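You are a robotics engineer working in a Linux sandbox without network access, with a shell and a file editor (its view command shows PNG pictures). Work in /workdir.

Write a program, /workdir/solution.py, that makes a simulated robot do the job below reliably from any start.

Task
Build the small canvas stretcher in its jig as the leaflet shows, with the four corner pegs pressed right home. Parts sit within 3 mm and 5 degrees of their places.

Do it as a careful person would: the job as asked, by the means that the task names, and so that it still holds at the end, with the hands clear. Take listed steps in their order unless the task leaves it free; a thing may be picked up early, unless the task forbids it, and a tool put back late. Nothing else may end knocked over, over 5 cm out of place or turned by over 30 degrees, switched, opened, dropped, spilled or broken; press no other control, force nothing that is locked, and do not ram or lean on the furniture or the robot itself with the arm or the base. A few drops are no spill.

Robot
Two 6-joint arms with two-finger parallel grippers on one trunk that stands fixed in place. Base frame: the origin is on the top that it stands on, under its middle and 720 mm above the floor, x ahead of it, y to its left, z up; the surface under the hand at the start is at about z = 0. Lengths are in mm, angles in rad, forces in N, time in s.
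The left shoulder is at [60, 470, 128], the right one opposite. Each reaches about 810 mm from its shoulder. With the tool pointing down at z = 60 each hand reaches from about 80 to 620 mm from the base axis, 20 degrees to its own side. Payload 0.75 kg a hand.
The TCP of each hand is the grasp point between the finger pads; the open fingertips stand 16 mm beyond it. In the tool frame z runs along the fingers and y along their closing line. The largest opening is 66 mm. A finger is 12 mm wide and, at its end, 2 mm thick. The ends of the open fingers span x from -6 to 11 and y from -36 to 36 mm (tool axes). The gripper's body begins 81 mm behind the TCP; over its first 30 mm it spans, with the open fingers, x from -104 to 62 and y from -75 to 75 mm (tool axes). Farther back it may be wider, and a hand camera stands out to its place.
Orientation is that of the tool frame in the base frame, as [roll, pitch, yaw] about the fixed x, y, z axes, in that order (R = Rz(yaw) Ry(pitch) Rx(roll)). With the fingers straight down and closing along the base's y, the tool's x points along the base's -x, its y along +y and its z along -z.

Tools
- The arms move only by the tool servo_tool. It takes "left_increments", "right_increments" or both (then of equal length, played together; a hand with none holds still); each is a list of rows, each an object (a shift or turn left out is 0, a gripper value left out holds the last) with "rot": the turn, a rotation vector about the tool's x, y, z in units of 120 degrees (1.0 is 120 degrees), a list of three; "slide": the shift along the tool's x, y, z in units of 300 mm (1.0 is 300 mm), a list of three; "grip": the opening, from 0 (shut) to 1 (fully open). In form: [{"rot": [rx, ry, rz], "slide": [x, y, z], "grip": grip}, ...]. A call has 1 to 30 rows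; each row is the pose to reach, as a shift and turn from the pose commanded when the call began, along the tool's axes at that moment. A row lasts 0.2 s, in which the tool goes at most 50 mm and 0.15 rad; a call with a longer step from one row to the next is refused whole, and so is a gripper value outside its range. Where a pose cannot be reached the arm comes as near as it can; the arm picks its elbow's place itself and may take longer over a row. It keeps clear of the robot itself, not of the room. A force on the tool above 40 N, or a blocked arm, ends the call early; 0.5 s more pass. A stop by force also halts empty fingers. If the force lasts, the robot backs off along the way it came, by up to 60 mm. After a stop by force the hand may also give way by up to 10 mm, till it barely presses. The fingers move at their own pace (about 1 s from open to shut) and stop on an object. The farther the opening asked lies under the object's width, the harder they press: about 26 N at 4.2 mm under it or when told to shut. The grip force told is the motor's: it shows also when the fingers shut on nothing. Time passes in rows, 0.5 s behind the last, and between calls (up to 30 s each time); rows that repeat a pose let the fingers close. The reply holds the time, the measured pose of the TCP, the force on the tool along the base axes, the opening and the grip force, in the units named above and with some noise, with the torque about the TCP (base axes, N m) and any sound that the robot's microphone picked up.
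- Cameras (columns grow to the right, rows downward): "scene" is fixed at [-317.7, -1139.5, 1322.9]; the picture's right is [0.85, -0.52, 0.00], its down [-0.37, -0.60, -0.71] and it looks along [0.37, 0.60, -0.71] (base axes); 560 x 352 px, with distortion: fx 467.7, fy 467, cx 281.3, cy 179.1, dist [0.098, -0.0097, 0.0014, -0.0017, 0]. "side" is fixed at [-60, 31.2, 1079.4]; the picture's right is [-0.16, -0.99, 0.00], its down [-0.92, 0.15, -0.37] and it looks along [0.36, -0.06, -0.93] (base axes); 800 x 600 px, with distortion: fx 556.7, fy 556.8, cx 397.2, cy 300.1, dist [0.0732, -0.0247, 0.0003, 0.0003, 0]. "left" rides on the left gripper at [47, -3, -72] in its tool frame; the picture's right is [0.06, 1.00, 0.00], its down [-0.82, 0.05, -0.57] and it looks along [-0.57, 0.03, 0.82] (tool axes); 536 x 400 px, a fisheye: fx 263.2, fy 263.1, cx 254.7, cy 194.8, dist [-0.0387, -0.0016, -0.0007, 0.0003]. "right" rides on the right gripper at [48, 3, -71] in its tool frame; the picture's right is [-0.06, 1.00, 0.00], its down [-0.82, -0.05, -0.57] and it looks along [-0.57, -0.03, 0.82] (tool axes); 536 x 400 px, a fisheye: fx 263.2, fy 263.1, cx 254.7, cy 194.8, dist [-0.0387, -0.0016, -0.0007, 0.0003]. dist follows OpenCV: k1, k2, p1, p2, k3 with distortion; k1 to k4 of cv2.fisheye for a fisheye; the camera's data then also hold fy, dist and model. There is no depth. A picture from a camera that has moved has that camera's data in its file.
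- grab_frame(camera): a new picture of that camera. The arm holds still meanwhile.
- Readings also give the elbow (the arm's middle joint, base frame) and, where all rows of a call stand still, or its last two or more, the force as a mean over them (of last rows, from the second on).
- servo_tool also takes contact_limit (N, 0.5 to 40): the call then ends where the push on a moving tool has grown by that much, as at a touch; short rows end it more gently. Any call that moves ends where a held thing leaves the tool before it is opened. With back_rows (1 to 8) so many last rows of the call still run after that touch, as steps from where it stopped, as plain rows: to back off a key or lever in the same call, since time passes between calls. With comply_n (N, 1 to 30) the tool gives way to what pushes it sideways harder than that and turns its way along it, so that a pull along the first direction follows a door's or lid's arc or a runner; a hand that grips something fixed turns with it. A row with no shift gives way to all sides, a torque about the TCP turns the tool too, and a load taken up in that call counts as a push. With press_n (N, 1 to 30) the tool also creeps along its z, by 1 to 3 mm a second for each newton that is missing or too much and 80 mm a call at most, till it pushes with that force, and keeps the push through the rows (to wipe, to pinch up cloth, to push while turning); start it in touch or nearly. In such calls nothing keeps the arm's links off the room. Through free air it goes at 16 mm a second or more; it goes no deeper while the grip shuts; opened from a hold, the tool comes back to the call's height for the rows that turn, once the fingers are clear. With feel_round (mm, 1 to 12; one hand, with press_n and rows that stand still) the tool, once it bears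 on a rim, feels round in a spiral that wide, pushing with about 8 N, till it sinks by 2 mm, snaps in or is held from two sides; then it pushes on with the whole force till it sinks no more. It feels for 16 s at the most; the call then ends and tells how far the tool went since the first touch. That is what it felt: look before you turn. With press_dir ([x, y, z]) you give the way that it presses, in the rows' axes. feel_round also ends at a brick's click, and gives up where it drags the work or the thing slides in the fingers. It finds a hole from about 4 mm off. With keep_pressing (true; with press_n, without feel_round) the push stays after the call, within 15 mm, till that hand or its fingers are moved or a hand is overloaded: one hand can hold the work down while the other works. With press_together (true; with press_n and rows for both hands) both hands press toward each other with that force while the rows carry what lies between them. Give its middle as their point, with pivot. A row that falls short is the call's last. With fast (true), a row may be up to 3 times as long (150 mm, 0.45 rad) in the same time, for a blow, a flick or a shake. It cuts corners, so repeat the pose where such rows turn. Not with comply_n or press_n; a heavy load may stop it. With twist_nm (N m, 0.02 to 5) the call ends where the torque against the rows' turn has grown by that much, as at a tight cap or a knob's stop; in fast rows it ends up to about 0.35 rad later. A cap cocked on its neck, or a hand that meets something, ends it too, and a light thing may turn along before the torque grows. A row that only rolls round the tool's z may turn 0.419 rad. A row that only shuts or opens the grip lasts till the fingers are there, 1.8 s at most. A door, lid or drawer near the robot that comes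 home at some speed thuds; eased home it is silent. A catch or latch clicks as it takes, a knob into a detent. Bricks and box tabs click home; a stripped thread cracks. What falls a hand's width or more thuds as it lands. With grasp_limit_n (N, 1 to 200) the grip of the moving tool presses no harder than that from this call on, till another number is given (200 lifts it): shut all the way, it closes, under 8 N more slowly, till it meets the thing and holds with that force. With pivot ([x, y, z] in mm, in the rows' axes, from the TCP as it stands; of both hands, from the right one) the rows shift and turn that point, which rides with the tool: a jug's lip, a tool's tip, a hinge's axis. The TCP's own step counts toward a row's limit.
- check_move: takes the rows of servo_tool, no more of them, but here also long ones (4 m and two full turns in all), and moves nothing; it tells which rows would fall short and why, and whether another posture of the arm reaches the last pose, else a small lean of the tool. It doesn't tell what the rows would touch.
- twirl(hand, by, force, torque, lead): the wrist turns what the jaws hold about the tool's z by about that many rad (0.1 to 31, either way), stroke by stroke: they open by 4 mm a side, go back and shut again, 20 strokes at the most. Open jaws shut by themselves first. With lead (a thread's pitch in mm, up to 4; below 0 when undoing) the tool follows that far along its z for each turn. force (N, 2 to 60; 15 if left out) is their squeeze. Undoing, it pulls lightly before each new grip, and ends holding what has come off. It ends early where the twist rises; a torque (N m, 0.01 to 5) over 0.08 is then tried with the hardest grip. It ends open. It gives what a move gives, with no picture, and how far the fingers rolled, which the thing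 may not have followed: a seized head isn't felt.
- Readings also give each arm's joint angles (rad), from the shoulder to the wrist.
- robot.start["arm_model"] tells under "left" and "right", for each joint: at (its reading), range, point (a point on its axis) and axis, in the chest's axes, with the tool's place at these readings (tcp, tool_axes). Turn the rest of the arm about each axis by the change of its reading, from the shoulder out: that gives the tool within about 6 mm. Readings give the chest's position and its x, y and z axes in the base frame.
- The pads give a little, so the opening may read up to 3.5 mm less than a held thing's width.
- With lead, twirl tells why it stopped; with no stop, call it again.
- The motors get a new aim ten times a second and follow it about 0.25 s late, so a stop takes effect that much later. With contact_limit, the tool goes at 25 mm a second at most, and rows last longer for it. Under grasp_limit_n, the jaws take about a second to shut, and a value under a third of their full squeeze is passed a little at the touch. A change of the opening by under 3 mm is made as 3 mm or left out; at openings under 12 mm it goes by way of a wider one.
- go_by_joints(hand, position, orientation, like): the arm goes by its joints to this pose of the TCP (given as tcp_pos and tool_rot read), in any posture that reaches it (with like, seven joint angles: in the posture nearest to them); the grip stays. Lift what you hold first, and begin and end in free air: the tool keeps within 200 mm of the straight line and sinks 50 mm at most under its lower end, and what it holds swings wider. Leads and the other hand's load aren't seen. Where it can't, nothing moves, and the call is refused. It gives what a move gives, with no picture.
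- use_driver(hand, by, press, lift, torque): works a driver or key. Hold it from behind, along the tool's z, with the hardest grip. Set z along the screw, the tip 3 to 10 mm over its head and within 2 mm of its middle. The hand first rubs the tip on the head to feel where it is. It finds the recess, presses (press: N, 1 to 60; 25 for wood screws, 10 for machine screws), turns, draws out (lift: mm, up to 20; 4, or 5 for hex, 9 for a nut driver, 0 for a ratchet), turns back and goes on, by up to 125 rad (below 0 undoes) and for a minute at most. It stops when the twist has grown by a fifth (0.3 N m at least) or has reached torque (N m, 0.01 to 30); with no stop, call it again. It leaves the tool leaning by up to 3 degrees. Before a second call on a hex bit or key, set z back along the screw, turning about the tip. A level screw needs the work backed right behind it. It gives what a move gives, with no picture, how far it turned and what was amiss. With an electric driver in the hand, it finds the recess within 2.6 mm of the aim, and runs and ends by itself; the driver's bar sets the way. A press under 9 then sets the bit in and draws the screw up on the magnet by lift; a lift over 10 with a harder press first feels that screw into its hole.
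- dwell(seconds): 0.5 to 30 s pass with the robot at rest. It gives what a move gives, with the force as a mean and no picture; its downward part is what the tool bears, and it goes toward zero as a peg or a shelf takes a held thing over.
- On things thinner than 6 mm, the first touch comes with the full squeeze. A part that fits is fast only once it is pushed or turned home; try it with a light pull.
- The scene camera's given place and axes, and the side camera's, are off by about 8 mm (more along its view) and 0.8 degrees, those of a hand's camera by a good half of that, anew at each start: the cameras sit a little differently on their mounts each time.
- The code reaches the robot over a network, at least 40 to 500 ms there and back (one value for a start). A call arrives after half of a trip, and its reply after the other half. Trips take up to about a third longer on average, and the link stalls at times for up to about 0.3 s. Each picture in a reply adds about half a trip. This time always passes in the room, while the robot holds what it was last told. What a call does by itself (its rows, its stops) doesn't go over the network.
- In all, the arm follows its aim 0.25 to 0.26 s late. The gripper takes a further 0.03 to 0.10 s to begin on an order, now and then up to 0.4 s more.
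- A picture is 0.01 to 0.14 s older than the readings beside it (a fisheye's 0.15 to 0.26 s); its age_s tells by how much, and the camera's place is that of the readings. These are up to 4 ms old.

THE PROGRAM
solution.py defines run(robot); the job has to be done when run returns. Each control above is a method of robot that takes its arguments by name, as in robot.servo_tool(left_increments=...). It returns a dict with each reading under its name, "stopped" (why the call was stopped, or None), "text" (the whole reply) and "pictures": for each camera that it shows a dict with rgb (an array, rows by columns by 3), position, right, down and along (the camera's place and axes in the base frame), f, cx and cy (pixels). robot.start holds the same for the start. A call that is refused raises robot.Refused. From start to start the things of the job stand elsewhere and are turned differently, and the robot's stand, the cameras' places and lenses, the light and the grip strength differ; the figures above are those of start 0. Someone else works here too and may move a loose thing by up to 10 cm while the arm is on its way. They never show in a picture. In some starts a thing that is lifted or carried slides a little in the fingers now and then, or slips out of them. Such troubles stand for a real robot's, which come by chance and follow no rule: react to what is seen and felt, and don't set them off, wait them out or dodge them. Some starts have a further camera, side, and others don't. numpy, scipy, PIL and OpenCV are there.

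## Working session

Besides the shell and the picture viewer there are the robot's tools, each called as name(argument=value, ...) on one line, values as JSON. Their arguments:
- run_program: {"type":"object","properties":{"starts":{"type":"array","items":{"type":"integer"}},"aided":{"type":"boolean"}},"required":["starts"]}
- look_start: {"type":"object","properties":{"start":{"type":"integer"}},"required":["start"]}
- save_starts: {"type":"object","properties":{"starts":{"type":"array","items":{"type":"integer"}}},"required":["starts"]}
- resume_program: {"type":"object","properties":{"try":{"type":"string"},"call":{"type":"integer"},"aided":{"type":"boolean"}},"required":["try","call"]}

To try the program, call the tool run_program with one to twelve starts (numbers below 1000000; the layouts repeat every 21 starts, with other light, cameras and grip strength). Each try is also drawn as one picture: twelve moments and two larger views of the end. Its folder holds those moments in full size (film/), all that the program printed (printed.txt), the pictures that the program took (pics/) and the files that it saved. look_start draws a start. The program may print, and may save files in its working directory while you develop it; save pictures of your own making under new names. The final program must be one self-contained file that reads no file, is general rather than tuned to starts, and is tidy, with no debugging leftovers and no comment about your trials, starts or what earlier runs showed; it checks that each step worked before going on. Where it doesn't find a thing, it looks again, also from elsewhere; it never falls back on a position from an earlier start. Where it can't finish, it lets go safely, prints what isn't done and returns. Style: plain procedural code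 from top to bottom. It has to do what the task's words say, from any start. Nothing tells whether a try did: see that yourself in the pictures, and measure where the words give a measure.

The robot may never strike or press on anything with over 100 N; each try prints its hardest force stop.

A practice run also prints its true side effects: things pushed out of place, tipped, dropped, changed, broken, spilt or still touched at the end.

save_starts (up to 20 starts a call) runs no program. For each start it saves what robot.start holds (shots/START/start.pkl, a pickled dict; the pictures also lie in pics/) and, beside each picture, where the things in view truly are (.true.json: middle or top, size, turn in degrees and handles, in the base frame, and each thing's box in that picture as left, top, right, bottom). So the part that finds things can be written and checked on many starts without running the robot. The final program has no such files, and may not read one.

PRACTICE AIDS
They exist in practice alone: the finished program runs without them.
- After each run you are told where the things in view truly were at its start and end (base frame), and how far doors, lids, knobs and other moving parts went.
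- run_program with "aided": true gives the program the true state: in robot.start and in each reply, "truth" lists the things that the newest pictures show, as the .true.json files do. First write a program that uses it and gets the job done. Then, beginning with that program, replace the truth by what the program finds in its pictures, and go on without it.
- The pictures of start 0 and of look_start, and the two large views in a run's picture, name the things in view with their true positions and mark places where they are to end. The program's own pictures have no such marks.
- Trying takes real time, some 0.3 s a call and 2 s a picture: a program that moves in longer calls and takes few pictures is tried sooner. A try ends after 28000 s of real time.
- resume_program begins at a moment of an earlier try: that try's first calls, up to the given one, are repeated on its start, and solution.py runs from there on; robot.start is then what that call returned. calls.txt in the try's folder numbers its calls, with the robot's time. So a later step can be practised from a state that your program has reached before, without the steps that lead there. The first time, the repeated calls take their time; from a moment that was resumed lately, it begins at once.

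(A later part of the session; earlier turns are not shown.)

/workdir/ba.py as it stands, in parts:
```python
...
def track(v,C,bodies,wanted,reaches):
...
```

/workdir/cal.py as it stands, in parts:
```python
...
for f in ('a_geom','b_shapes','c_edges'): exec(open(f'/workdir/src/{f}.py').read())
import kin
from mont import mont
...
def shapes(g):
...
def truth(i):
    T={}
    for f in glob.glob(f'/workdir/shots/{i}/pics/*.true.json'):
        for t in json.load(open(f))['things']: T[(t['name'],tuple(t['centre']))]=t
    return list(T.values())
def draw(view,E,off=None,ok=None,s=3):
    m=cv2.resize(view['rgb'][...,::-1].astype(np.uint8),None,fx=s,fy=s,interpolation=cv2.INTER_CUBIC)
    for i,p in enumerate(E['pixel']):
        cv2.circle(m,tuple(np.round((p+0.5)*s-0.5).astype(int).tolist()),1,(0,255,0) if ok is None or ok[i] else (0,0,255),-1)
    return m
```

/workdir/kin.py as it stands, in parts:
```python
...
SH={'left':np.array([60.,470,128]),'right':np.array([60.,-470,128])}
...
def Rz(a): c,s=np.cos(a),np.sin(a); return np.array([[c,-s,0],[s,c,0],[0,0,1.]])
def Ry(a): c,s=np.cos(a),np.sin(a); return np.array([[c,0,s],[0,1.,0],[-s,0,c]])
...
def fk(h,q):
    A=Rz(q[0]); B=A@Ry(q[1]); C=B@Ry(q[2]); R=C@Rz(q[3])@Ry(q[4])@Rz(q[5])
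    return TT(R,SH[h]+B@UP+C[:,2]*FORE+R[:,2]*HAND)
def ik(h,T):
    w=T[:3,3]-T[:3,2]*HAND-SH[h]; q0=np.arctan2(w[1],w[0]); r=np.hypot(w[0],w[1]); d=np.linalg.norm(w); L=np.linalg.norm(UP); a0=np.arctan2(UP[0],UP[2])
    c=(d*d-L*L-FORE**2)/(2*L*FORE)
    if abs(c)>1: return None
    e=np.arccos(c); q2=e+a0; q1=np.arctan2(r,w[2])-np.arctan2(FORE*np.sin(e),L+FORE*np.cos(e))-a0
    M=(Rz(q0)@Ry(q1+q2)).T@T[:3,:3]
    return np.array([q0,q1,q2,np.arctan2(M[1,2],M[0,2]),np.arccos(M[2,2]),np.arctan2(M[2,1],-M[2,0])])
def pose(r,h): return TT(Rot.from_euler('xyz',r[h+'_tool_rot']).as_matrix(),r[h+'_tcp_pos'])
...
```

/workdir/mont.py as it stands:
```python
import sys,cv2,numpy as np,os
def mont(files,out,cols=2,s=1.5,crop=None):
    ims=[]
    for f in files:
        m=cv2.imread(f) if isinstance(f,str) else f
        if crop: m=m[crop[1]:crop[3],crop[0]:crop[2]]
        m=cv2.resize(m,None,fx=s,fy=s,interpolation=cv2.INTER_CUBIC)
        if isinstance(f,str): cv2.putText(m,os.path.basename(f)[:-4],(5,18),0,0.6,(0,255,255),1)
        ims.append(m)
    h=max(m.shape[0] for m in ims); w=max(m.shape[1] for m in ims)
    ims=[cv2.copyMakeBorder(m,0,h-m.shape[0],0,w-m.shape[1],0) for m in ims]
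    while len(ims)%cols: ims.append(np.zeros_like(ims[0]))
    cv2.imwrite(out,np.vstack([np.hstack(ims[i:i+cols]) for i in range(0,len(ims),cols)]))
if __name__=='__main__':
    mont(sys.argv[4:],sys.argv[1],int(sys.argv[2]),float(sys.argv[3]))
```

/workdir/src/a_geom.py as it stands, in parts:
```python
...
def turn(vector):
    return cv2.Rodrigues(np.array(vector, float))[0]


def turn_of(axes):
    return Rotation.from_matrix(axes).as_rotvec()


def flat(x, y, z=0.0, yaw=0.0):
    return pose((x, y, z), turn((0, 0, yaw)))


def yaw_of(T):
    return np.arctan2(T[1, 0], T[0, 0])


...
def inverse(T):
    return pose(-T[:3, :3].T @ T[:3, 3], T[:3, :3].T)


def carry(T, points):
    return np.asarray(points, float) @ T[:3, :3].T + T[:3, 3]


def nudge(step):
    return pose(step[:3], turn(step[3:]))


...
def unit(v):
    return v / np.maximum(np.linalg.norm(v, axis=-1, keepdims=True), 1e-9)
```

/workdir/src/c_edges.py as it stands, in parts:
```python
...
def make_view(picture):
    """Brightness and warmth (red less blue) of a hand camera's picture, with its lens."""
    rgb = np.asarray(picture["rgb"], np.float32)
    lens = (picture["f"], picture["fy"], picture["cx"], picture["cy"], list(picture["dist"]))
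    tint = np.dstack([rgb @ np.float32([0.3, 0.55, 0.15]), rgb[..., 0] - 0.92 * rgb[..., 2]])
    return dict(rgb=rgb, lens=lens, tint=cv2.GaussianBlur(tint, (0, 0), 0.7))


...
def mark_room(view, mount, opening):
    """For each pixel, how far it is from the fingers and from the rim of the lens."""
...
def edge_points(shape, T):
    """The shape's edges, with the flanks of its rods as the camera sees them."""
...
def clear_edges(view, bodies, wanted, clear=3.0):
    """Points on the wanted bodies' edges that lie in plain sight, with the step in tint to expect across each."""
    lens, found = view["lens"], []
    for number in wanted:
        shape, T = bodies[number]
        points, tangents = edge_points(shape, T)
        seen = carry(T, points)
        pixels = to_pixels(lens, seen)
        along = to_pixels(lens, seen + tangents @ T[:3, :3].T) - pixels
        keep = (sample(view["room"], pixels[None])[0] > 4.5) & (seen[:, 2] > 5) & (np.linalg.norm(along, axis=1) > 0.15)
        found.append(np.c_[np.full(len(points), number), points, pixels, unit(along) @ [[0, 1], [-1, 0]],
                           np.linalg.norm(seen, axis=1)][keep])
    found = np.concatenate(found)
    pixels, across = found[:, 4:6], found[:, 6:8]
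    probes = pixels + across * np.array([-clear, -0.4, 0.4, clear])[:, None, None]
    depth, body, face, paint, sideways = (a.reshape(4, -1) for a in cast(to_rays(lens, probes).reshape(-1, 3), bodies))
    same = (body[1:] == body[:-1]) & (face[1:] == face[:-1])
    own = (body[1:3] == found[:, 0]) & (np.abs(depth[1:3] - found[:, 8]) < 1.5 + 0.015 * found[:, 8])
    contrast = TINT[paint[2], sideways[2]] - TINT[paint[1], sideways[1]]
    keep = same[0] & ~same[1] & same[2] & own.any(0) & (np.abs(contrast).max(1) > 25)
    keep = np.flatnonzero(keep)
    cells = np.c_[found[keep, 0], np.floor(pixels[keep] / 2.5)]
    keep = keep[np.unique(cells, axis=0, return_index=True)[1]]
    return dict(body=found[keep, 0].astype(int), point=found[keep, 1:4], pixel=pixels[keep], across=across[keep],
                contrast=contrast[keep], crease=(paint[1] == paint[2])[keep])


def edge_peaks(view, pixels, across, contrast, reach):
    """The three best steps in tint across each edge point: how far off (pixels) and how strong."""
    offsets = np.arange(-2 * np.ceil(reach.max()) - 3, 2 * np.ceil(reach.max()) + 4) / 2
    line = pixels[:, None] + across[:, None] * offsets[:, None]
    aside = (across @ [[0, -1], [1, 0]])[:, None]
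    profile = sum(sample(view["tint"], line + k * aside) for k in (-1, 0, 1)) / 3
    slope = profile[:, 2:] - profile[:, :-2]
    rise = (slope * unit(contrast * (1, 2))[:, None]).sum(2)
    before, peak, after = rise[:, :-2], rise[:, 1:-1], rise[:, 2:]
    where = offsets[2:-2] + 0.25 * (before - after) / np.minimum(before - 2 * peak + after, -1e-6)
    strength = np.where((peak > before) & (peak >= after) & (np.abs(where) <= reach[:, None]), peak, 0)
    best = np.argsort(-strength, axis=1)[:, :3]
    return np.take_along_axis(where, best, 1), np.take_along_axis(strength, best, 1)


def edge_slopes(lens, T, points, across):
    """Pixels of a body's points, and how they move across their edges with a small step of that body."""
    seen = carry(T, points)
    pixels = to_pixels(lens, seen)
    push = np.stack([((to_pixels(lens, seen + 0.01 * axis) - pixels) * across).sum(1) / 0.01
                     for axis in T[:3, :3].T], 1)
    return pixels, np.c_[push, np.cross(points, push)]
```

View /workdir/w/a.png

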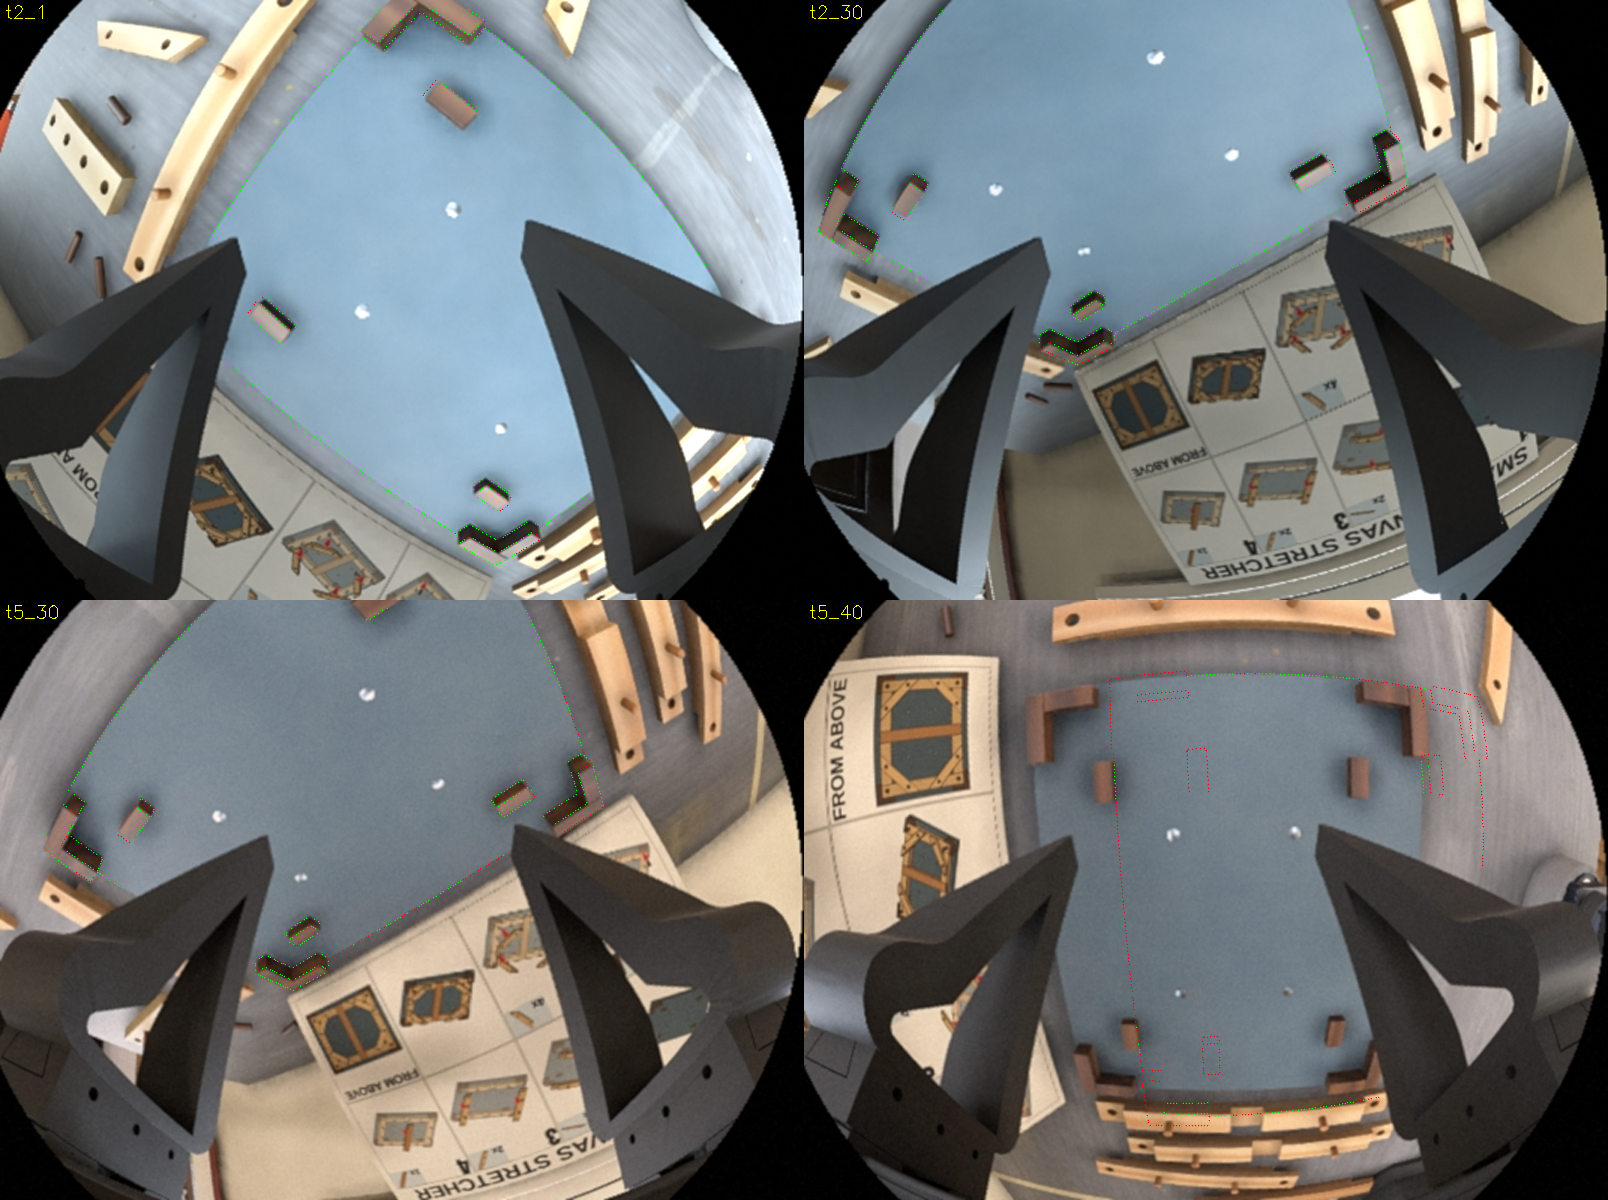

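```bash
cd /workdir; cat > kfit.py <<'EOF'
from ba import *
from scipy.optimize import least_squares
from kin import Rz,Ry,SH
def chain(h,q):
    A=Rz(q[0]); B=A@Ry(q[1]); C=B@Ry(q[2]); D=C@Rz(q[3]); E=D@Ry(q[4]); R=E@Rz(q[5])
    e=SH[h]+B@kin.UP; w=e+C[:,2]*300
    return [A[:,2],B[:,1],C[:,1],C[:,2],E[:,1],R[:,2]],[SH[h],SH[h],e,w,w,w],pose(w+R[:,2]*199.8,R)
def grav(h,q):
    ax,pt,T=chain(h,q)
    ms=[(0.8,SH[h]+0.7*(pt[2]-SH[h]),1),(0.7,(pt[2]+pt[3])/2,2),(0.9,carry(T,[-10,0,-110]),5)]
    return np.array([sum(ax[j]@np.cross(c-pt[j],[0,0,-9.81*m]) for m,c,k in ms if k>=j)/1000 for j in range(6)])
if __name__=='__main__':
  OUT=pickle.load(open(sys.argv[1],'rb'))
  for (i,h),res in OUT.items():
    print('====',i,h)
    good=[r for r in res if r['q']>0.72]
    for r in good:
        r['qq']=kin.ik(h,r['Tr']); r['g']=grav(h,r['qq']); r['T']=r['C']@inverse(r['M']); r['lag']=kin.ik(h,r['e']['cmd'])-r['qq']
    V=[r for r in good if r['e']['tag']=='view'][1:]
    print(len(V))
    names=['jig','off','gr','tool','lag','base','len']
    sig=dict(jig=[50,50,.1],off=[.1]*6,gr=[1e-6,.02,.02,.05,.05,1e-6],tool=[5,5,5,.02,.02,.02],lag=[1]*6,base=[1e-6,1e-6,5,.02,.02,1e-6],len=[3,3,3])
    for use in (['jig','off'],['jig','off','gr'],['jig','off','gr','tool','base'],names):
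        def un(x):
            P={n:np.zeros(len(sig[n])) for n in names}; k=0
            for n in use: P[n]=x[k:k+len(sig[n])]*sig[n]; k+=len(sig[n])
            return P
        def errs(x,V):
            P=un(x); o=[]
            for r in V:
                q=r['qq']+P['off']+P['gr']*r['g']+P['lag']*(r['lag']*[1,0,0,1,1,1]+[0,1,1,0,0,0]*(r['lag']+[0,.019,.015,0,0,0]))
                T=kin.fk(h,q); ax,pt,_=chain(h,q); T[:3,3]+=P['len'][0]*unit(pt[2]-pt[1])+P['len'][1]*ax[3]+P['len'][2]*ax[1]
                T=pose(SH[h])@nudge(P['base'])@pose(-SH[h])@T@nudge(P['tool'])
                Tt=flat(330+P['jig'][0],P['jig'][1],0,P['jig'][2])@flat(-330,0)@r['T']
                o.append(np.r_[Tt[:3,3]-T[:3,3],turn_of(Tt[:3,:3]@T[:3,:3].T)*57.3])
            return np.array(o)
        so=least_squares(lambda x:np.r_[(errs(x,V)/[.5,.5,.5,.15,.15,.15]).ravel(),x],np.zeros(sum(len(sig[n]) for n in use)))
        print(use,errs(so.x,V).std(0))
        if len(use)in(3,7):
            print({n:(v*(57.3 if n in('off','gr') else 1)).round(3).tolist() for n,v in un(so.x).items() if n in use})
    if i==2:
      r0=good[1]
      for r in good[:26:1]:
        if h=='right': print(r['e']['tag'],1000*(r['qq']-r0['qq']),1000*((kin.ik(h,r['T'])-r['qq'])-(kin.ik(h,r0['T'])-r0['qq'])))
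EOF
python3 kfit.py w/ba0.pkl
```

```text
==== 2 left
23
['jig', 'off'] [1.5  2.02 2.9  0.48 0.66 0.78]
['jig', 'off', 'gr'] [1.45 2.04 2.84 0.49 0.68 0.75]
{'jig': [1.198, -8.826, -0.011], 'off': [1.006, 1.467, -2.317, -4.247, -0.683, -1.378], 'gr': [0.0, -0.077, 0.293, -0.614, 0.301, -0.0]}
['jig', 'off', 'gr', 'tool', 'base'] [1.   2.03 2.73 0.39 0.54 0.63]
['jig', 'off', 'gr', 'tool', 'lag', 'base', 'len'] [1.12 1.82 2.64 0.43 0.55 0.41]
{'jig': [-0.519, -6.672, -0.004], 'off': [0.744, -1.95, -0.289, -3.973, -0.193, -1.988], 'gr': [-0.0, 0.101, -0.131, -1.473, 0.31, 0.0], 'tool': [0.126, 0.776, -1.107, 0.007, -0.007, -0.001], 'lag': [-0.194, 0.04, 0.108, -0.263, -0.039, -1.131], 'base': [0.0, 0.0, -3.691, 0.014, 0.015, 0.0], 'len': [-4.219, 3.892, 0.212]}
==== 2 right
9
['jig', 'off'] [1.13 1.37 0.91 0.27 0.22 0.6 ]
['jig', 'off', 'gr'] [1.14 1.39 0.69 0.26 0.21 0.59]
{'jig': [0.96, -8.53, -0.015], 'off': [1.485, 1.5, 0.954, -7.503, 1.556, -2.848], 'gr': [-0.0, -0.079, -0.263, 0.174, 0.419, -0.0]}
['jig', 'off', 'gr', 'tool', 'base'] [0.95 0.95 0.57 0.22 0.1  0.52]
['jig', 'off', 'gr', 'tool', 'lag', 'base', 'len'] [0.69 0.46 0.41 0.2  0.09 0.46]
{'jig': [-2.116, -13.494, -0.014], 'off': [1.396, 1.186, 1.964, -7.424, 1.914, -2.897], 'gr': [0.0, -0.039, -0.582, -0.085, 1.652, -0.0], 'tool': [1.793, 0.864, -6.953, -0.002, -0.002, -0.002], 'lag': [-0.564, -0.052, 0.068, -0.495, 0.405, -0.789], 'base': [-0.0, 0.0, -5.696, 0.001, -0.004, -0.0], 'len': [-4.441, -2.387, -0.43]}
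view [-0.61 -4.17  7.55 -0.49 -1.04 -0.26] [-7.42 -4.35  4.67 -0.82 -2.4  -3.88]
view [0. 0. 0. 0. 0. 0.] [0. 0. 0. 0. 0. 0.]
j0 [27.22  6.65 -6.76  3.24  8.67  4.42] [-5.31  3.73 -6.07  0.29  3.65 -1.  ]
j0 [11.44  7.04 -9.14 -0.83  4.84  3.87] [ 1.17  0.05 -0.11  0.25  0.35 -0.47]
j0 [-19.65   7.67   0.27   0.32  -0.35   3.17] [ 2.29 -3.13  5.36  0.51 -4.1   0.35]
j0 [-0.81  7.72 -8.31  4.03  9.02  6.1 ] [-4.64 -0.72  2.93 -0.77 -1.55 -0.71]
j1 [ 0.16 27.81 -5.12  0.7  -0.01  5.75] [-0.42  0.88 -3.22 -0.52  2.58 -0.56]
j1 [ 0.52 22.94 -5.49  4.6   1.66  6.  ] [-0.26  4.97 -1.02  1.7   3.63 -0.59]
j1 [ 0.34 -4.71 -9.31  5.43  3.9   5.79] [-0.06  6.69 -1.18 -0.88  8.46 -0.19]
j1 [  0.68  -0.02 -12.65   6.25   6.62   5.55] [-0.65 -2.48 -0.12 -2.07 -0.49 -0.83]
j2 [ 1.54  5.22 18.47  2.68  5.88  5.49] [-0.67 -3.89  7.55 -0.26 -4.32 -0.73]
j2 [1.14 2.41 0.07 2.65 3.15 4.78] [-0.02 -1.11  2.72  0.66  1.14 -0.22]
j2 [  1.28   0.85 -30.74   3.66  11.56   4.37] [-0.03  2.35  0.98  0.45 -2.24  0.33]
j2 [  1.79   6.78 -16.7    4.     9.1    5.22] [-0.79 -2.06  3.9   0.45 -4.25 -0.58]
j3 [ 2.19  6.01 -0.97 29.08  1.33  4.05] [-0.1  -0.46  0.58 -0.26 -0.59  1.34]
j3 [2.54 6.03 0.38 2.9  3.28 6.04] [-0.67 -2.23  5.07  2.6  -4.16 -1.06]
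j3 [  2.72   5.76  -9.72 -21.74  10.5    7.07] [-0.96 -1.67  3.63  0.88  0.88 -2.17]
j3 [ 2.61  4.55 -6.81  5.77  8.23  5.24] [ 0.03  0.41 -0.42 -5.21 -0.38  0.35]
j4 [ 2.96  5.57 -4.38  6.2  31.99  6.18] [-0.65  1.18 -1.55 -0.6  -3.68 -0.75]
j4 [ 3.08  5.32 -5.78  2.69 13.6   5.7 ] [-0.46  2.14 -3.91  0.45  2.69 -0.13]
j4 [  2.88   4.99  -7.29   3.15 -14.69   5.96] [ 0.8  -0.36  1.37 -1.33 -1.36 -0.04]
j4 [ 3.2   8.25  3.28  2.43 -3.3   6.28] [-0.81 -2.44  1.32  0.51 -2.72 -0.81]
j5 [ 3.12  7.75 -1.8   4.32  8.23 31.48] [ 0.45 -2.48  4.55 -1.75 -1.93 -2.66]
j5 [ 3.17  6.52  3.34  4.66 -1.36  7.71] [-0.13 -1.35  3.38 -0.29 -2.82 -0.1 ]
j5 [  3.22   6.77   3.06   5.29  -1.44 -21.05] [-0.15 -1.64  3.21 -0.29 -1.88 -0.5 ]
j5 [ 3.91  5.35 -3.97  6.51  8.57 -3.15] [-0.6   0.45 -0.5  -0.76  1.9  -1.98]
==== 5 left
23
['jig', 'off'] [1.07 0.76 1.01 0.28 0.34 0.38]
['jig', 'off', 'gr'] [1.15 0.74 0.91 0.27 0.33 0.36]
{'jig': [-7.171, -0.826, 0.001], 'off': [0.732, 0.758, -3.06, -0.764, 2.785, -0.582], 'gr': [-0.0, -0.017, 0.714, 0.092, -0.115, -0.0]}
['jig', 'off', 'gr', 'tool', 'base'] [0.69 0.59 0.88 0.21 0.26 0.33]
['jig', 'off', 'gr', 'tool', 'lag', 'base', 'len'] [0.62 0.66 0.65 0.18 0.24 0.21]
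{'jig': [-10.725, 5.336, 0.005], 'off': [0.527, -0.369, -0.628, -0.683, 2.939, -1.041], 'gr': [0.0, 0.055, 0.224, 1.152, 0.754, -0.0], 'tool': [-0.044, 0.447, 1.167, 0.004, -0.001, -0.001], 'lag': [0.028, -0.086, -0.14, 0.125, 0.002, -0.663], 'base': [-0.0, 0.0, -0.888, -0.006, -0.001, -0.0], 'len': [-2.873, -1.898, 1.229]}
==== 5 right
17
['jig', 'off'] [0.66 1.09 0.46 0.25 0.27 0.2 ]
['jig', 'off', 'gr'] [0.67 1.05 0.43 0.25 0.27 0.19]
{'jig': [-2.459, -3.275, -0.007], 'off': [0.321, 0.338, 1.332, -2.073, 0.619, -2.885], 'gr': [0.0, -0.033, -0.255, 0.288, 0.569, -0.0]}
['jig', 'off', 'gr', 'tool', 'base'] [0.61 0.7  0.33 0.18 0.12 0.17]
['jig', 'off', 'gr', 'tool', 'lag', 'base', 'len'] [0.58 0.66 0.31 0.17 0.12 0.13]
{'jig': [-3.458, -6.124, -0.006], 'off': [0.36, -0.672, 0.479, -2.139, 1.164, -2.68], 'gr': [-0.0, 0.017, -0.094, -0.645, -0.066, -0.0], 'tool': [1.171, 0.335, -4.39, -0.003, -0.005, -0.002], 'lag': [-0.005, -0.029, -0.014, -0.183, -0.015, -0.369], 'base': [0.0, 0.0, -5.881, -0.006, 0.006, -0.0], 'len': [-1.985, -0.505, -0.88]}
```

```bash
cd /workdir; cat > ba2.py <<'EOF'
from kfit import *
OUT=pickle.load(open('w/ba0.pkl','rb'))
G=dict(G0); S=shapes(G); W={}
for i in (2,5):
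    # joint fit of both arms for jig pose, re-init all views
    def errs(x):
        o=[]
        for k,h in enumerate(HANDS):
            for r in OUT[i,h][25:]:
                if r['q']<0.72: continue
                T=kin.fk(h,kin.ik(h,r['Tr'])+x[3+6*k:9+6*k])@r['M']; Tt=flat(330+x[0],x[1],0,x[2])@flat(-330,0)@r['C']
                o.append(np.r_[Tt[:3,3]-T[:3,3],turn_of(Tt[:3,:3]@T[:3,:3].T)*200])
        return np.ravel(o)
    x=least_squares(errs,np.zeros(15),loss='soft_l1',x_scale='jac').x; print(x[:3],x[3:]*57.3)
    J=flat(330+x[0],x[1],0,x[2]); bodies=[['jig',J]]
    for t in truth(i):
        n=t['name'].split()[0]; T=flat(*t['centre'][:2],0,t['yaw']*DEG)
        if n in('long','short','cross','small'): bodies.append([n,T])
        if n=='peg': bodies.append(['block',T@flat(0,0,0,np.pi/2)])
        if n=='corner': bodies.append([n,pose([0,0,t['centre'][2]])@T@pose(axes=turn([t['tilt']*DEG,0,0]))])
    if i==2: bodies.append(['block',flat(433,-335,0,np.pi/2)])
    views=[]
    for k,h in enumerate(HANDS):
        for n,r in enumerate(OUT[i,h]):
            v=make_view(r['e']['pic']); mark_room(v,r['M'],66.)
            C=kin.fk(h,kin.ik(h,r['Tr'])+x[3+6*k:9+6*k])@r['M']
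            r['C'],E=track(v,C,[(S['jig'],J)],[0],(8,5,3,2)); r['q']=E['ok'].mean(); r['v']=v
            r['use']=n>=25; views.append(r)
    W[i]=(bodies,views)
keys=list(G)
FIX=sys.argv[1:]
for it,reach in enumerate((8,6,4,3,2,2,2,2)):
    S=shapes(G); Sd={k:shapes({**G,k:G[k]+0.001}) for k in keys}
    nb=sum(len(b) for b,_ in W.values()); n=len(keys)+3*nb; H=np.zeros((n,n)); g=np.zeros(n); k0=len(keys); back=[]; allr=[]
    for i,(bodies,views) in W.items():
        for r in views:
            if not r['use'] and it<7: continue
            v=r['v']; Ci=inverse(r['C']); B=[(S[nm],Ci@T) for nm,T in bodies]
            E=clear_edges(v,B,range(len(B)))
            if reach>4: E={k:a[~E['crease']] for k,a in E.items()}
            w,s=edge_peaks(v,E['pixel'],E['across'],E['contrast'],np.full(len(E['body']),float(reach)))
            e=w[:,0]; wt=(s[:,0]>4)/(1+(e/max(.4,reach/2.5 if it<4 else 0))**2); A=np.zeros((len(e),n)); Ac=np.zeros((len(e),6))
            for b,(nm,T) in enumerate(bodies):
                m=E['body']==b
                if not m.any(): continue
                _,Jw=edge_slopes(v['lens'],Ci,carry(T,E['point'][m]),E['across'][m]); Ac[m]=Jw
                c=T[:3,3]; A[m,k0+3*b:k0+3*b+3]=np.c_[Jw[:,:2],Jw[:,5]-np.cross(c,Jw[:,:3])[:,2]]
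                if it>=3:
                    P0=edge_points(S[nm],B[b][1])[0]; idx=cKDTree(P0).query(E['point'][m])[1]
                    for j,k in enumerate(keys):
                        P1=edge_points(Sd[k][nm],B[b][1])[0]
                        if len(P1)==len(P0): A[m,j]=(((P1-P0)[idx]/0.001)@T[:3,:3].T*Jw[:,:3]).sum(1)
            if not r['use']: A[:]=0
            Hcc=Ac.T@(Ac*wt[:,None]); Hca=Ac.T@(A*wt[:,None]); gc=Ac.T@(wt*e); K=np.linalg.solve(Hcc,np.c_[Hca,gc])
            H+=A.T@(A*wt[:,None])-Hca.T@K[:,:-1]; g+=A.T@(wt*e)-Hca.T@K[:,-1]; back.append((r,K)); allr.append(e[s[:,0]>4]); r['E']=E; r['ok']=(np.abs(e)<1)&(s[:,0]>4)
        for a in range(3): H[k0+a,k0+a]+=1e8*(1e4 if a==2 else 1)
        k0+=3*len(bodies)
    H+=np.diag([1.]*len(keys)+[.3,.3,1e3]*nb)
    d=np.linalg.solve(H,g)
    for j,k in enumerate(keys): G[k]+=d[j]
    k0=len(keys)
    for i,(bodies,views) in W.items():
        for b in bodies:
            c=b[1][:3,3]*[1,1,0]; b[1]=flat(*(c[:2]+d[k0:k0+2]),0,d[k0+2])@pose(-c)@b[1]; k0+=3
    for r,K in back: r['C']=inverse(inverse(r['C'])@nudge(K[:,-1]-K[:,:-1]@d))
    print(it,np.median(np.abs(np.concatenate(allr))))
sd=np.sqrt(np.diag(np.linalg.inv(H)))*0.3
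print(' '.join('%s=%.2f(%.2f)'%(k,G[k],sd[j]) for j,k in enumerate(keys)))
for i,(bodies,views) in W.items():
    print([(nm,T[:2,3].round(1).tolist(),round(float(yaw_of(T)/DEG),1)) for nm,T in bodies[:7]])
    for k in (30,80): r=views[k]; cv2.imwrite(f'w/t{i}_{k}.png',draw(r['v'],r['E'],ok=r['ok']))
    for r in views: r['C']=flat(330,0)@inverse(bodies[0][1])@r['C']; del r['v'],r['E']
pickle.dump(OUT,open('w/ba1.pkl','wb'))
EOF
time python3 ba2.py;  python3 mont.py w/a.png 2 0.5 w/t2_30.png w/t2_80.png w/t5_30.png w/t5_80.png
```

```text
[-0.51 -7.94 -0.01] [ 0.91  0.53 -0.75 -4.31 -0.73 -1.38  1.69  0.73  0.33 -7.54  1.39 -2.84]
[-7.71 -0.62  0.  ] [ 0.7   0.46 -0.15 -0.78  2.68 -0.67  0.98 -0.    0.57 -2.14  0.51 -2.82]
0 1.0199206642009175
1 0.46198156516931516
2 0.4739944699130201
3 0.3809248254231843
4 0.14035400199318815
5 0.1320215301608769
6 0.13009309916900164
7 0.4054274327823679
px=137.57(0.01) py=167.60(0.02) pz=10.98(0.02) ix=120.66(0.01) iy=150.70(0.02) th=13.39(0.01) h=16.25(0.01) ly=116.40(0.02) lx=86.36(0.01) b0=77.29(0.01) b1=89.62(0.01) b2=85.34(0.01) b3=111.98(0.02) bh=9.20(0.02) H=16.62(0.01) lap=7.74(0.01) lx1=119.60(0.03) notch=15.30(0.02) dr=3.63(0.01) dh=31.84(0.02) hr=4.77(0.01) ld=75.11(0.01) sd=45.02(0.02) sx1=89.42(0.03) bl=75.74(0.04) bs=51.81(0.04) br=3.87(0.02) bx=42.47(0.03) bz=10.86(0.02) kr=4.88(0.03) kz=16.93(0.03) cx1=89.47(0.15) pr=4.29(0.01) pl=17.17(0.03)
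[('jig', [329.5, -7.9], -0.7), ('long', [314.5, 197.5], 2.0), ('short', [351.7, 347.3], -5.6), ('long', [358.8, 260.4], -4.5), ('short', [350.1, -224.8], 4.7), ('cross', [384.5, 466.7], -1.5), ('small', [97.8, -109.2], -162.1)]
[('jig', [322.3, -0.6], 0.2), ('long', [305.9, 211.2], 0.6), ('short', [356.3, 332.4], -5.7), ('long', [281.1, 270.2], 0.8), ('short', [321.8, -222.3], 0.5), ('cross', [240.6, 403.0], -176.9), ('small', [114.7, -336.7], -176.6)]
real	0m43.262s
user	1m13.372s
sys	0m1.585s
```

View /workdir/w/a.png

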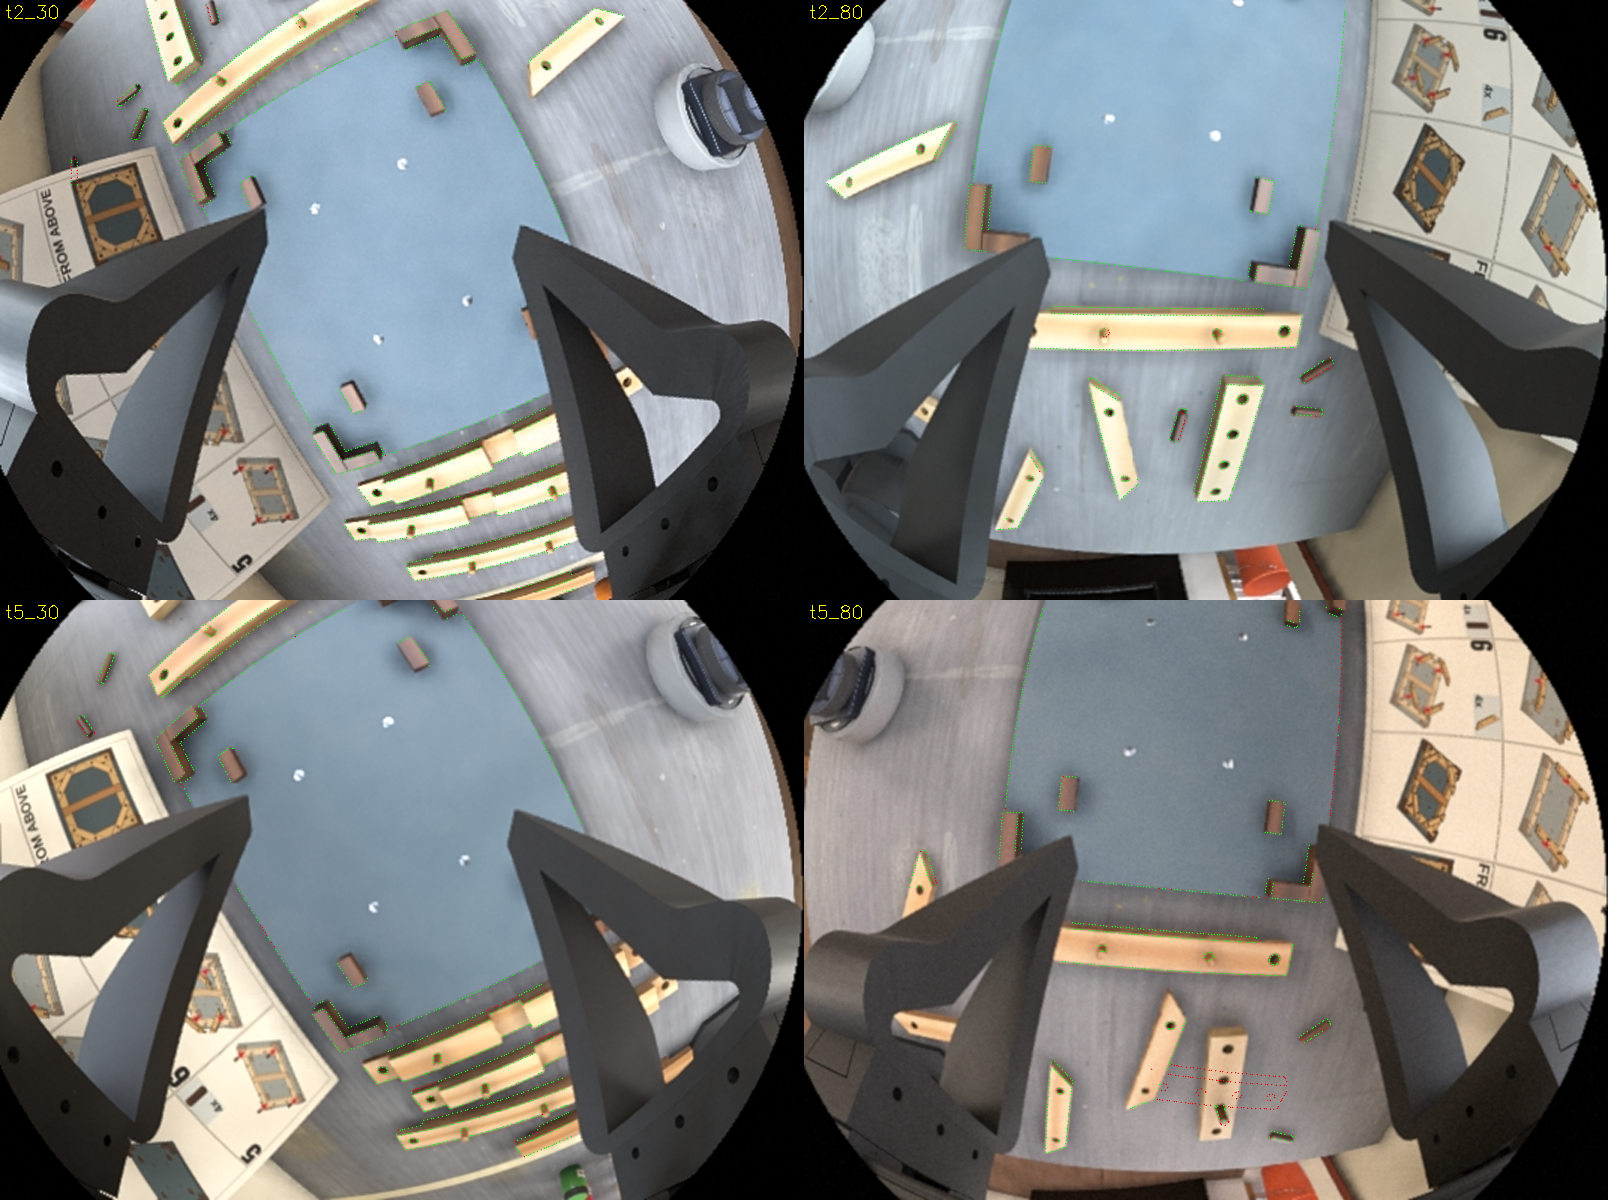

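```bash
cd /workdir; python3 - <<'EOF'
s=open('src/c_edges.py').read()
s=s.replace('''    tint = np.dstack([rgb @ np.float32([0.3, 0.55, 0.15]), rgb[..., 0] - 0.92 * rgb[..., 2]])
''','''    light = (rgb / 255) ** GAMMA
    tint = np.dstack([light @ np.float32([0.3, 0.55, 0.15]), light[..., 0] - 0.85 * light[..., 2]])
''')
s=s.replace('''    strength = np.where((peak > before) & (peak >= after) & (np.abs(where) <= reach[:, None]), peak, 0)
''','''    strength = np.where((peak > before) & (peak >= after) & (np.abs(where) <= reach[:, None]), peak, 0)
    strength = strength * 116 / (profile[:, 2:-2, 0] + 0.01) ** 0.55
''')
open('src/c_edges.py','w').write(s)
s=open('cal.py').read()
s=s.replace("import kin","import os; GAMMA=float(os.environ.get('GAMMA',2.2))\nimport kin")
open('cal.py','w').write(s)
s=open('ba2.py').read()
s=s.replace("bodies.append(['block',T@flat(0,0,0,np.pi/2)])","bodies.append(['block',T])").replace("(8,6,4,3,2,2,2,2)","(8,6,4,3,2,2,2,2,2,2)").replace("it<7","it<8")
s=s.replace("W[i]=(bodies,views)","W[i]=(bodies,views)\n    D={2:flat(330,0,0,-.7*DEG)@flat(-330,0)@flat(.5,-8),5:flat(-6.5,-.5)}[i]\n    for b in bodies[1:]: b[1]=D@b[1]")
open('ba2.py','w').write(s)
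EOF
export OMP_NUM_THREADS=1 OPENBLAS_NUM_THREADS=1; (GAMMA=3.0 python3 ba2.py | tail -4 | head -2) & (sleep 8; python3 ba2.py | tail -4 | head -2); wait; python3 kfit.py w/ba1.pkl | grep -v "^j\|^view"
```

```text
9 0.2643000586549181
px=138.05(0.01) py=168.31(0.02) pz=11.11(0.02) ix=120.92(0.01) iy=151.15(0.02) th=13.14(0.01) h=17.88(0.01) ly=116.48(0.02) lx=86.29(0.01) b0=77.38(0.01) b1=89.49(0.01) b2=85.44(0.01) b3=112.28(0.02) bh=10.68(0.02) H=17.53(0.01) lap=8.79(0.02) lx1=119.92(0.03) notch=15.44(0.02) dr=3.83(0.01) dh=32.71(0.02) hr=5.36(0.01) ld=75.45(0.01) sd=45.27(0.02) sx1=89.57(0.03) bl=76.02(0.05) bs=51.62(0.05) br=4.28(0.02) bx=42.77(0.03) bz=10.77(0.02) kr=5.66(0.02) kz=17.60(0.03) cx1=90.25(0.26) pr=5.18(0.01) pl=17.73(0.03)
9 0.1909574243932077
px=137.83(0.01) py=168.02(0.02) pz=10.94(0.02) ix=120.80(0.01) iy=150.94(0.02) th=13.23(0.01) h=17.35(0.01) ly=116.40(0.02) lx=86.28(0.01) b0=77.32(0.01) b1=89.52(0.01) b2=85.35(0.01) b3=112.15(0.02) bh=10.18(0.02) H=17.09(0.01) lap=8.29(0.01) lx1=119.80(0.03) notch=15.40(0.02) dr=3.75(0.01) dh=32.27(0.02) hr=5.16(0.01) ld=75.33(0.01) sd=45.18(0.02) sx1=89.50(0.03) bl=75.94(0.04) bs=51.69(0.05) br=4.12(0.02) bx=42.64(0.03) bz=10.77(0.02) kr=5.41(0.02) kz=17.36(0.03) cx1=91.26(0.27) pr=4.94(0.01) pl=17.56(0.03)
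==== 2 left
25
['jig', 'off'] [1.02 2.26 3.1  0.55 0.8  0.88]
['jig', 'off', 'gr'] [0.98 2.22 3.05 0.57 0.81 0.86]
{'jig': [1.069, -8.891, -0.01], 'off': [0.938, 1.074, -1.721, -4.195, -0.44, -1.441], 'gr': [0.0, -0.058, 0.1, -0.652, 0.447, -0.0]}
['jig', 'off', 'gr', 'tool', 'base'] [0.71 2.24 2.97 0.47 0.66 0.8 ]
['jig', 'off', 'gr', 'tool', 'lag', 'base', 'len'] [0.87 1.98 2.78 0.54 0.68 0.59]
{'jig': [1.302, -10.354, -0.004], 'off': [0.769, -1.885, -1.887, -3.912, -0.393, -1.931], 'gr': [-0.0, 0.118, 0.238, -1.623, 0.079, 0.0], 'tool': [0.812, 0.814, -1.163, 0.006, -0.008, -0.001], 'lag': [-0.122, 0.062, 0.228, -0.005, 0.131, -1.22], 'base': [0.0, -0.0, -0.227, 0.017, 0.017, 0.0], 'len': [-2.638, 4.693, -0.794]}
==== 2 right
25
['jig', 'off'] [1.01 1.2  1.07 0.26 0.25 0.61]
['jig', 'off', 'gr'] [0.89 1.23 0.97 0.24 0.17 0.6 ]
{'jig': [0.347, -9.781, -0.016], 'off': [1.549, 0.989, 2.198, -7.543, 1.798, -2.745], 'gr': [-0.0, -0.068, -0.586, 0.916, 0.871, -0.0]}
['jig', 'off', 'gr', 'tool', 'base'] [0.78 0.66 0.7  0.22 0.11 0.59]
['jig', 'off', 'gr', 'tool', 'lag', 'base', 'len'] [0.71 0.38 0.59 0.17 0.12 0.4 ]
{'jig': [-2.134, -10.592, -0.017], 'off': [1.412, 1.241, 0.303, -7.129, 1.748, -2.64], 'gr': [0.0, -0.048, -0.071, 0.764, 0.475, -0.0], 'tool': [0.933, 0.579, -1.434, -0.002, -0.003, -0.002], 'lag': [-0.311, -0.078, -0.079, -0.353, 0.008, -1.27], 'base': [-0.0, -0.0, 0.003, -0.0, -0.009, 0.0], 'len': [-0.752, -2.248, 0.661]}
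==== 5 left
25
['jig', 'off'] [0.83 0.65 0.55 0.21 0.29 0.33]
['jig', 'off', 'gr'] [0.87 0.67 0.52 0.19 0.27 0.33]
{'jig': [-7.342, 0.408, 0.001], 'off': [0.697, 0.164, -1.412, -0.641, 3.009, -0.575], 'gr': [0.0, 0.008, 0.299, 0.235, 0.299, -0.0]}
['jig', 'off', 'gr', 'tool', 'base'] [0.33 0.44 0.51 0.15 0.18 0.32]
['jig', 'off', 'gr', 'tool', 'lag', 'base', 'len'] [0.27 0.36 0.38 0.13 0.17 0.19]
{'jig': [-8.734, 1.805, 0.005], 'off': [0.562, -0.653, 0.073, -0.659, 2.753, -0.934], 'gr': [0.0, 0.052, 0.037, 0.484, 0.72, 0.0], 'tool': [0.835, 0.448, -0.123, 0.003, -0.002, -0.001], 'lag': [0.018, -0.094, -0.139, 0.038, -0.025, -0.704], 'base': [-0.0, 0.0, 1.456, 0.003, 0.002, 0.0], 'len': [-1.765, 0.537, 0.509]}
==== 5 right
20
['jig', 'off'] [0.57 0.74 0.42 0.18 0.25 0.15]
['jig', 'off', 'gr'] [0.5  0.71 0.41 0.16 0.23 0.15]
{'jig': [-2.366, -3.546, -0.007], 'off': [0.363, 0.178, 1.328, -2.112, 1.064, -2.754], 'gr': [-0.0, -0.026, -0.362, 0.589, 0.718, -0.0]}
['jig', 'off', 'gr', 'tool', 'base'] [0.29 0.26 0.35 0.07 0.1  0.14]
['jig', 'off', 'gr', 'tool', 'lag', 'base', 'len'] [0.27 0.24 0.29 0.08 0.1  0.1 ]
{'jig': [-2.043, -3.018, -0.006], 'off': [0.335, 0.186, 0.659, -2.145, 1.119, -2.7], 'gr': [-0.0, -0.01, -0.166, 0.033, 0.268, -0.0], 'tool': [1.105, 0.353, -1.688, -0.002, -0.005, -0.002], 'lag': [0.006, -0.039, -0.071, -0.008, -0.047, -0.296], 'base': [0.0, -0.0, -1.836, 0.003, 0.001, 0.0], 'len': [0.06, 0.757, -0.008]}
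```

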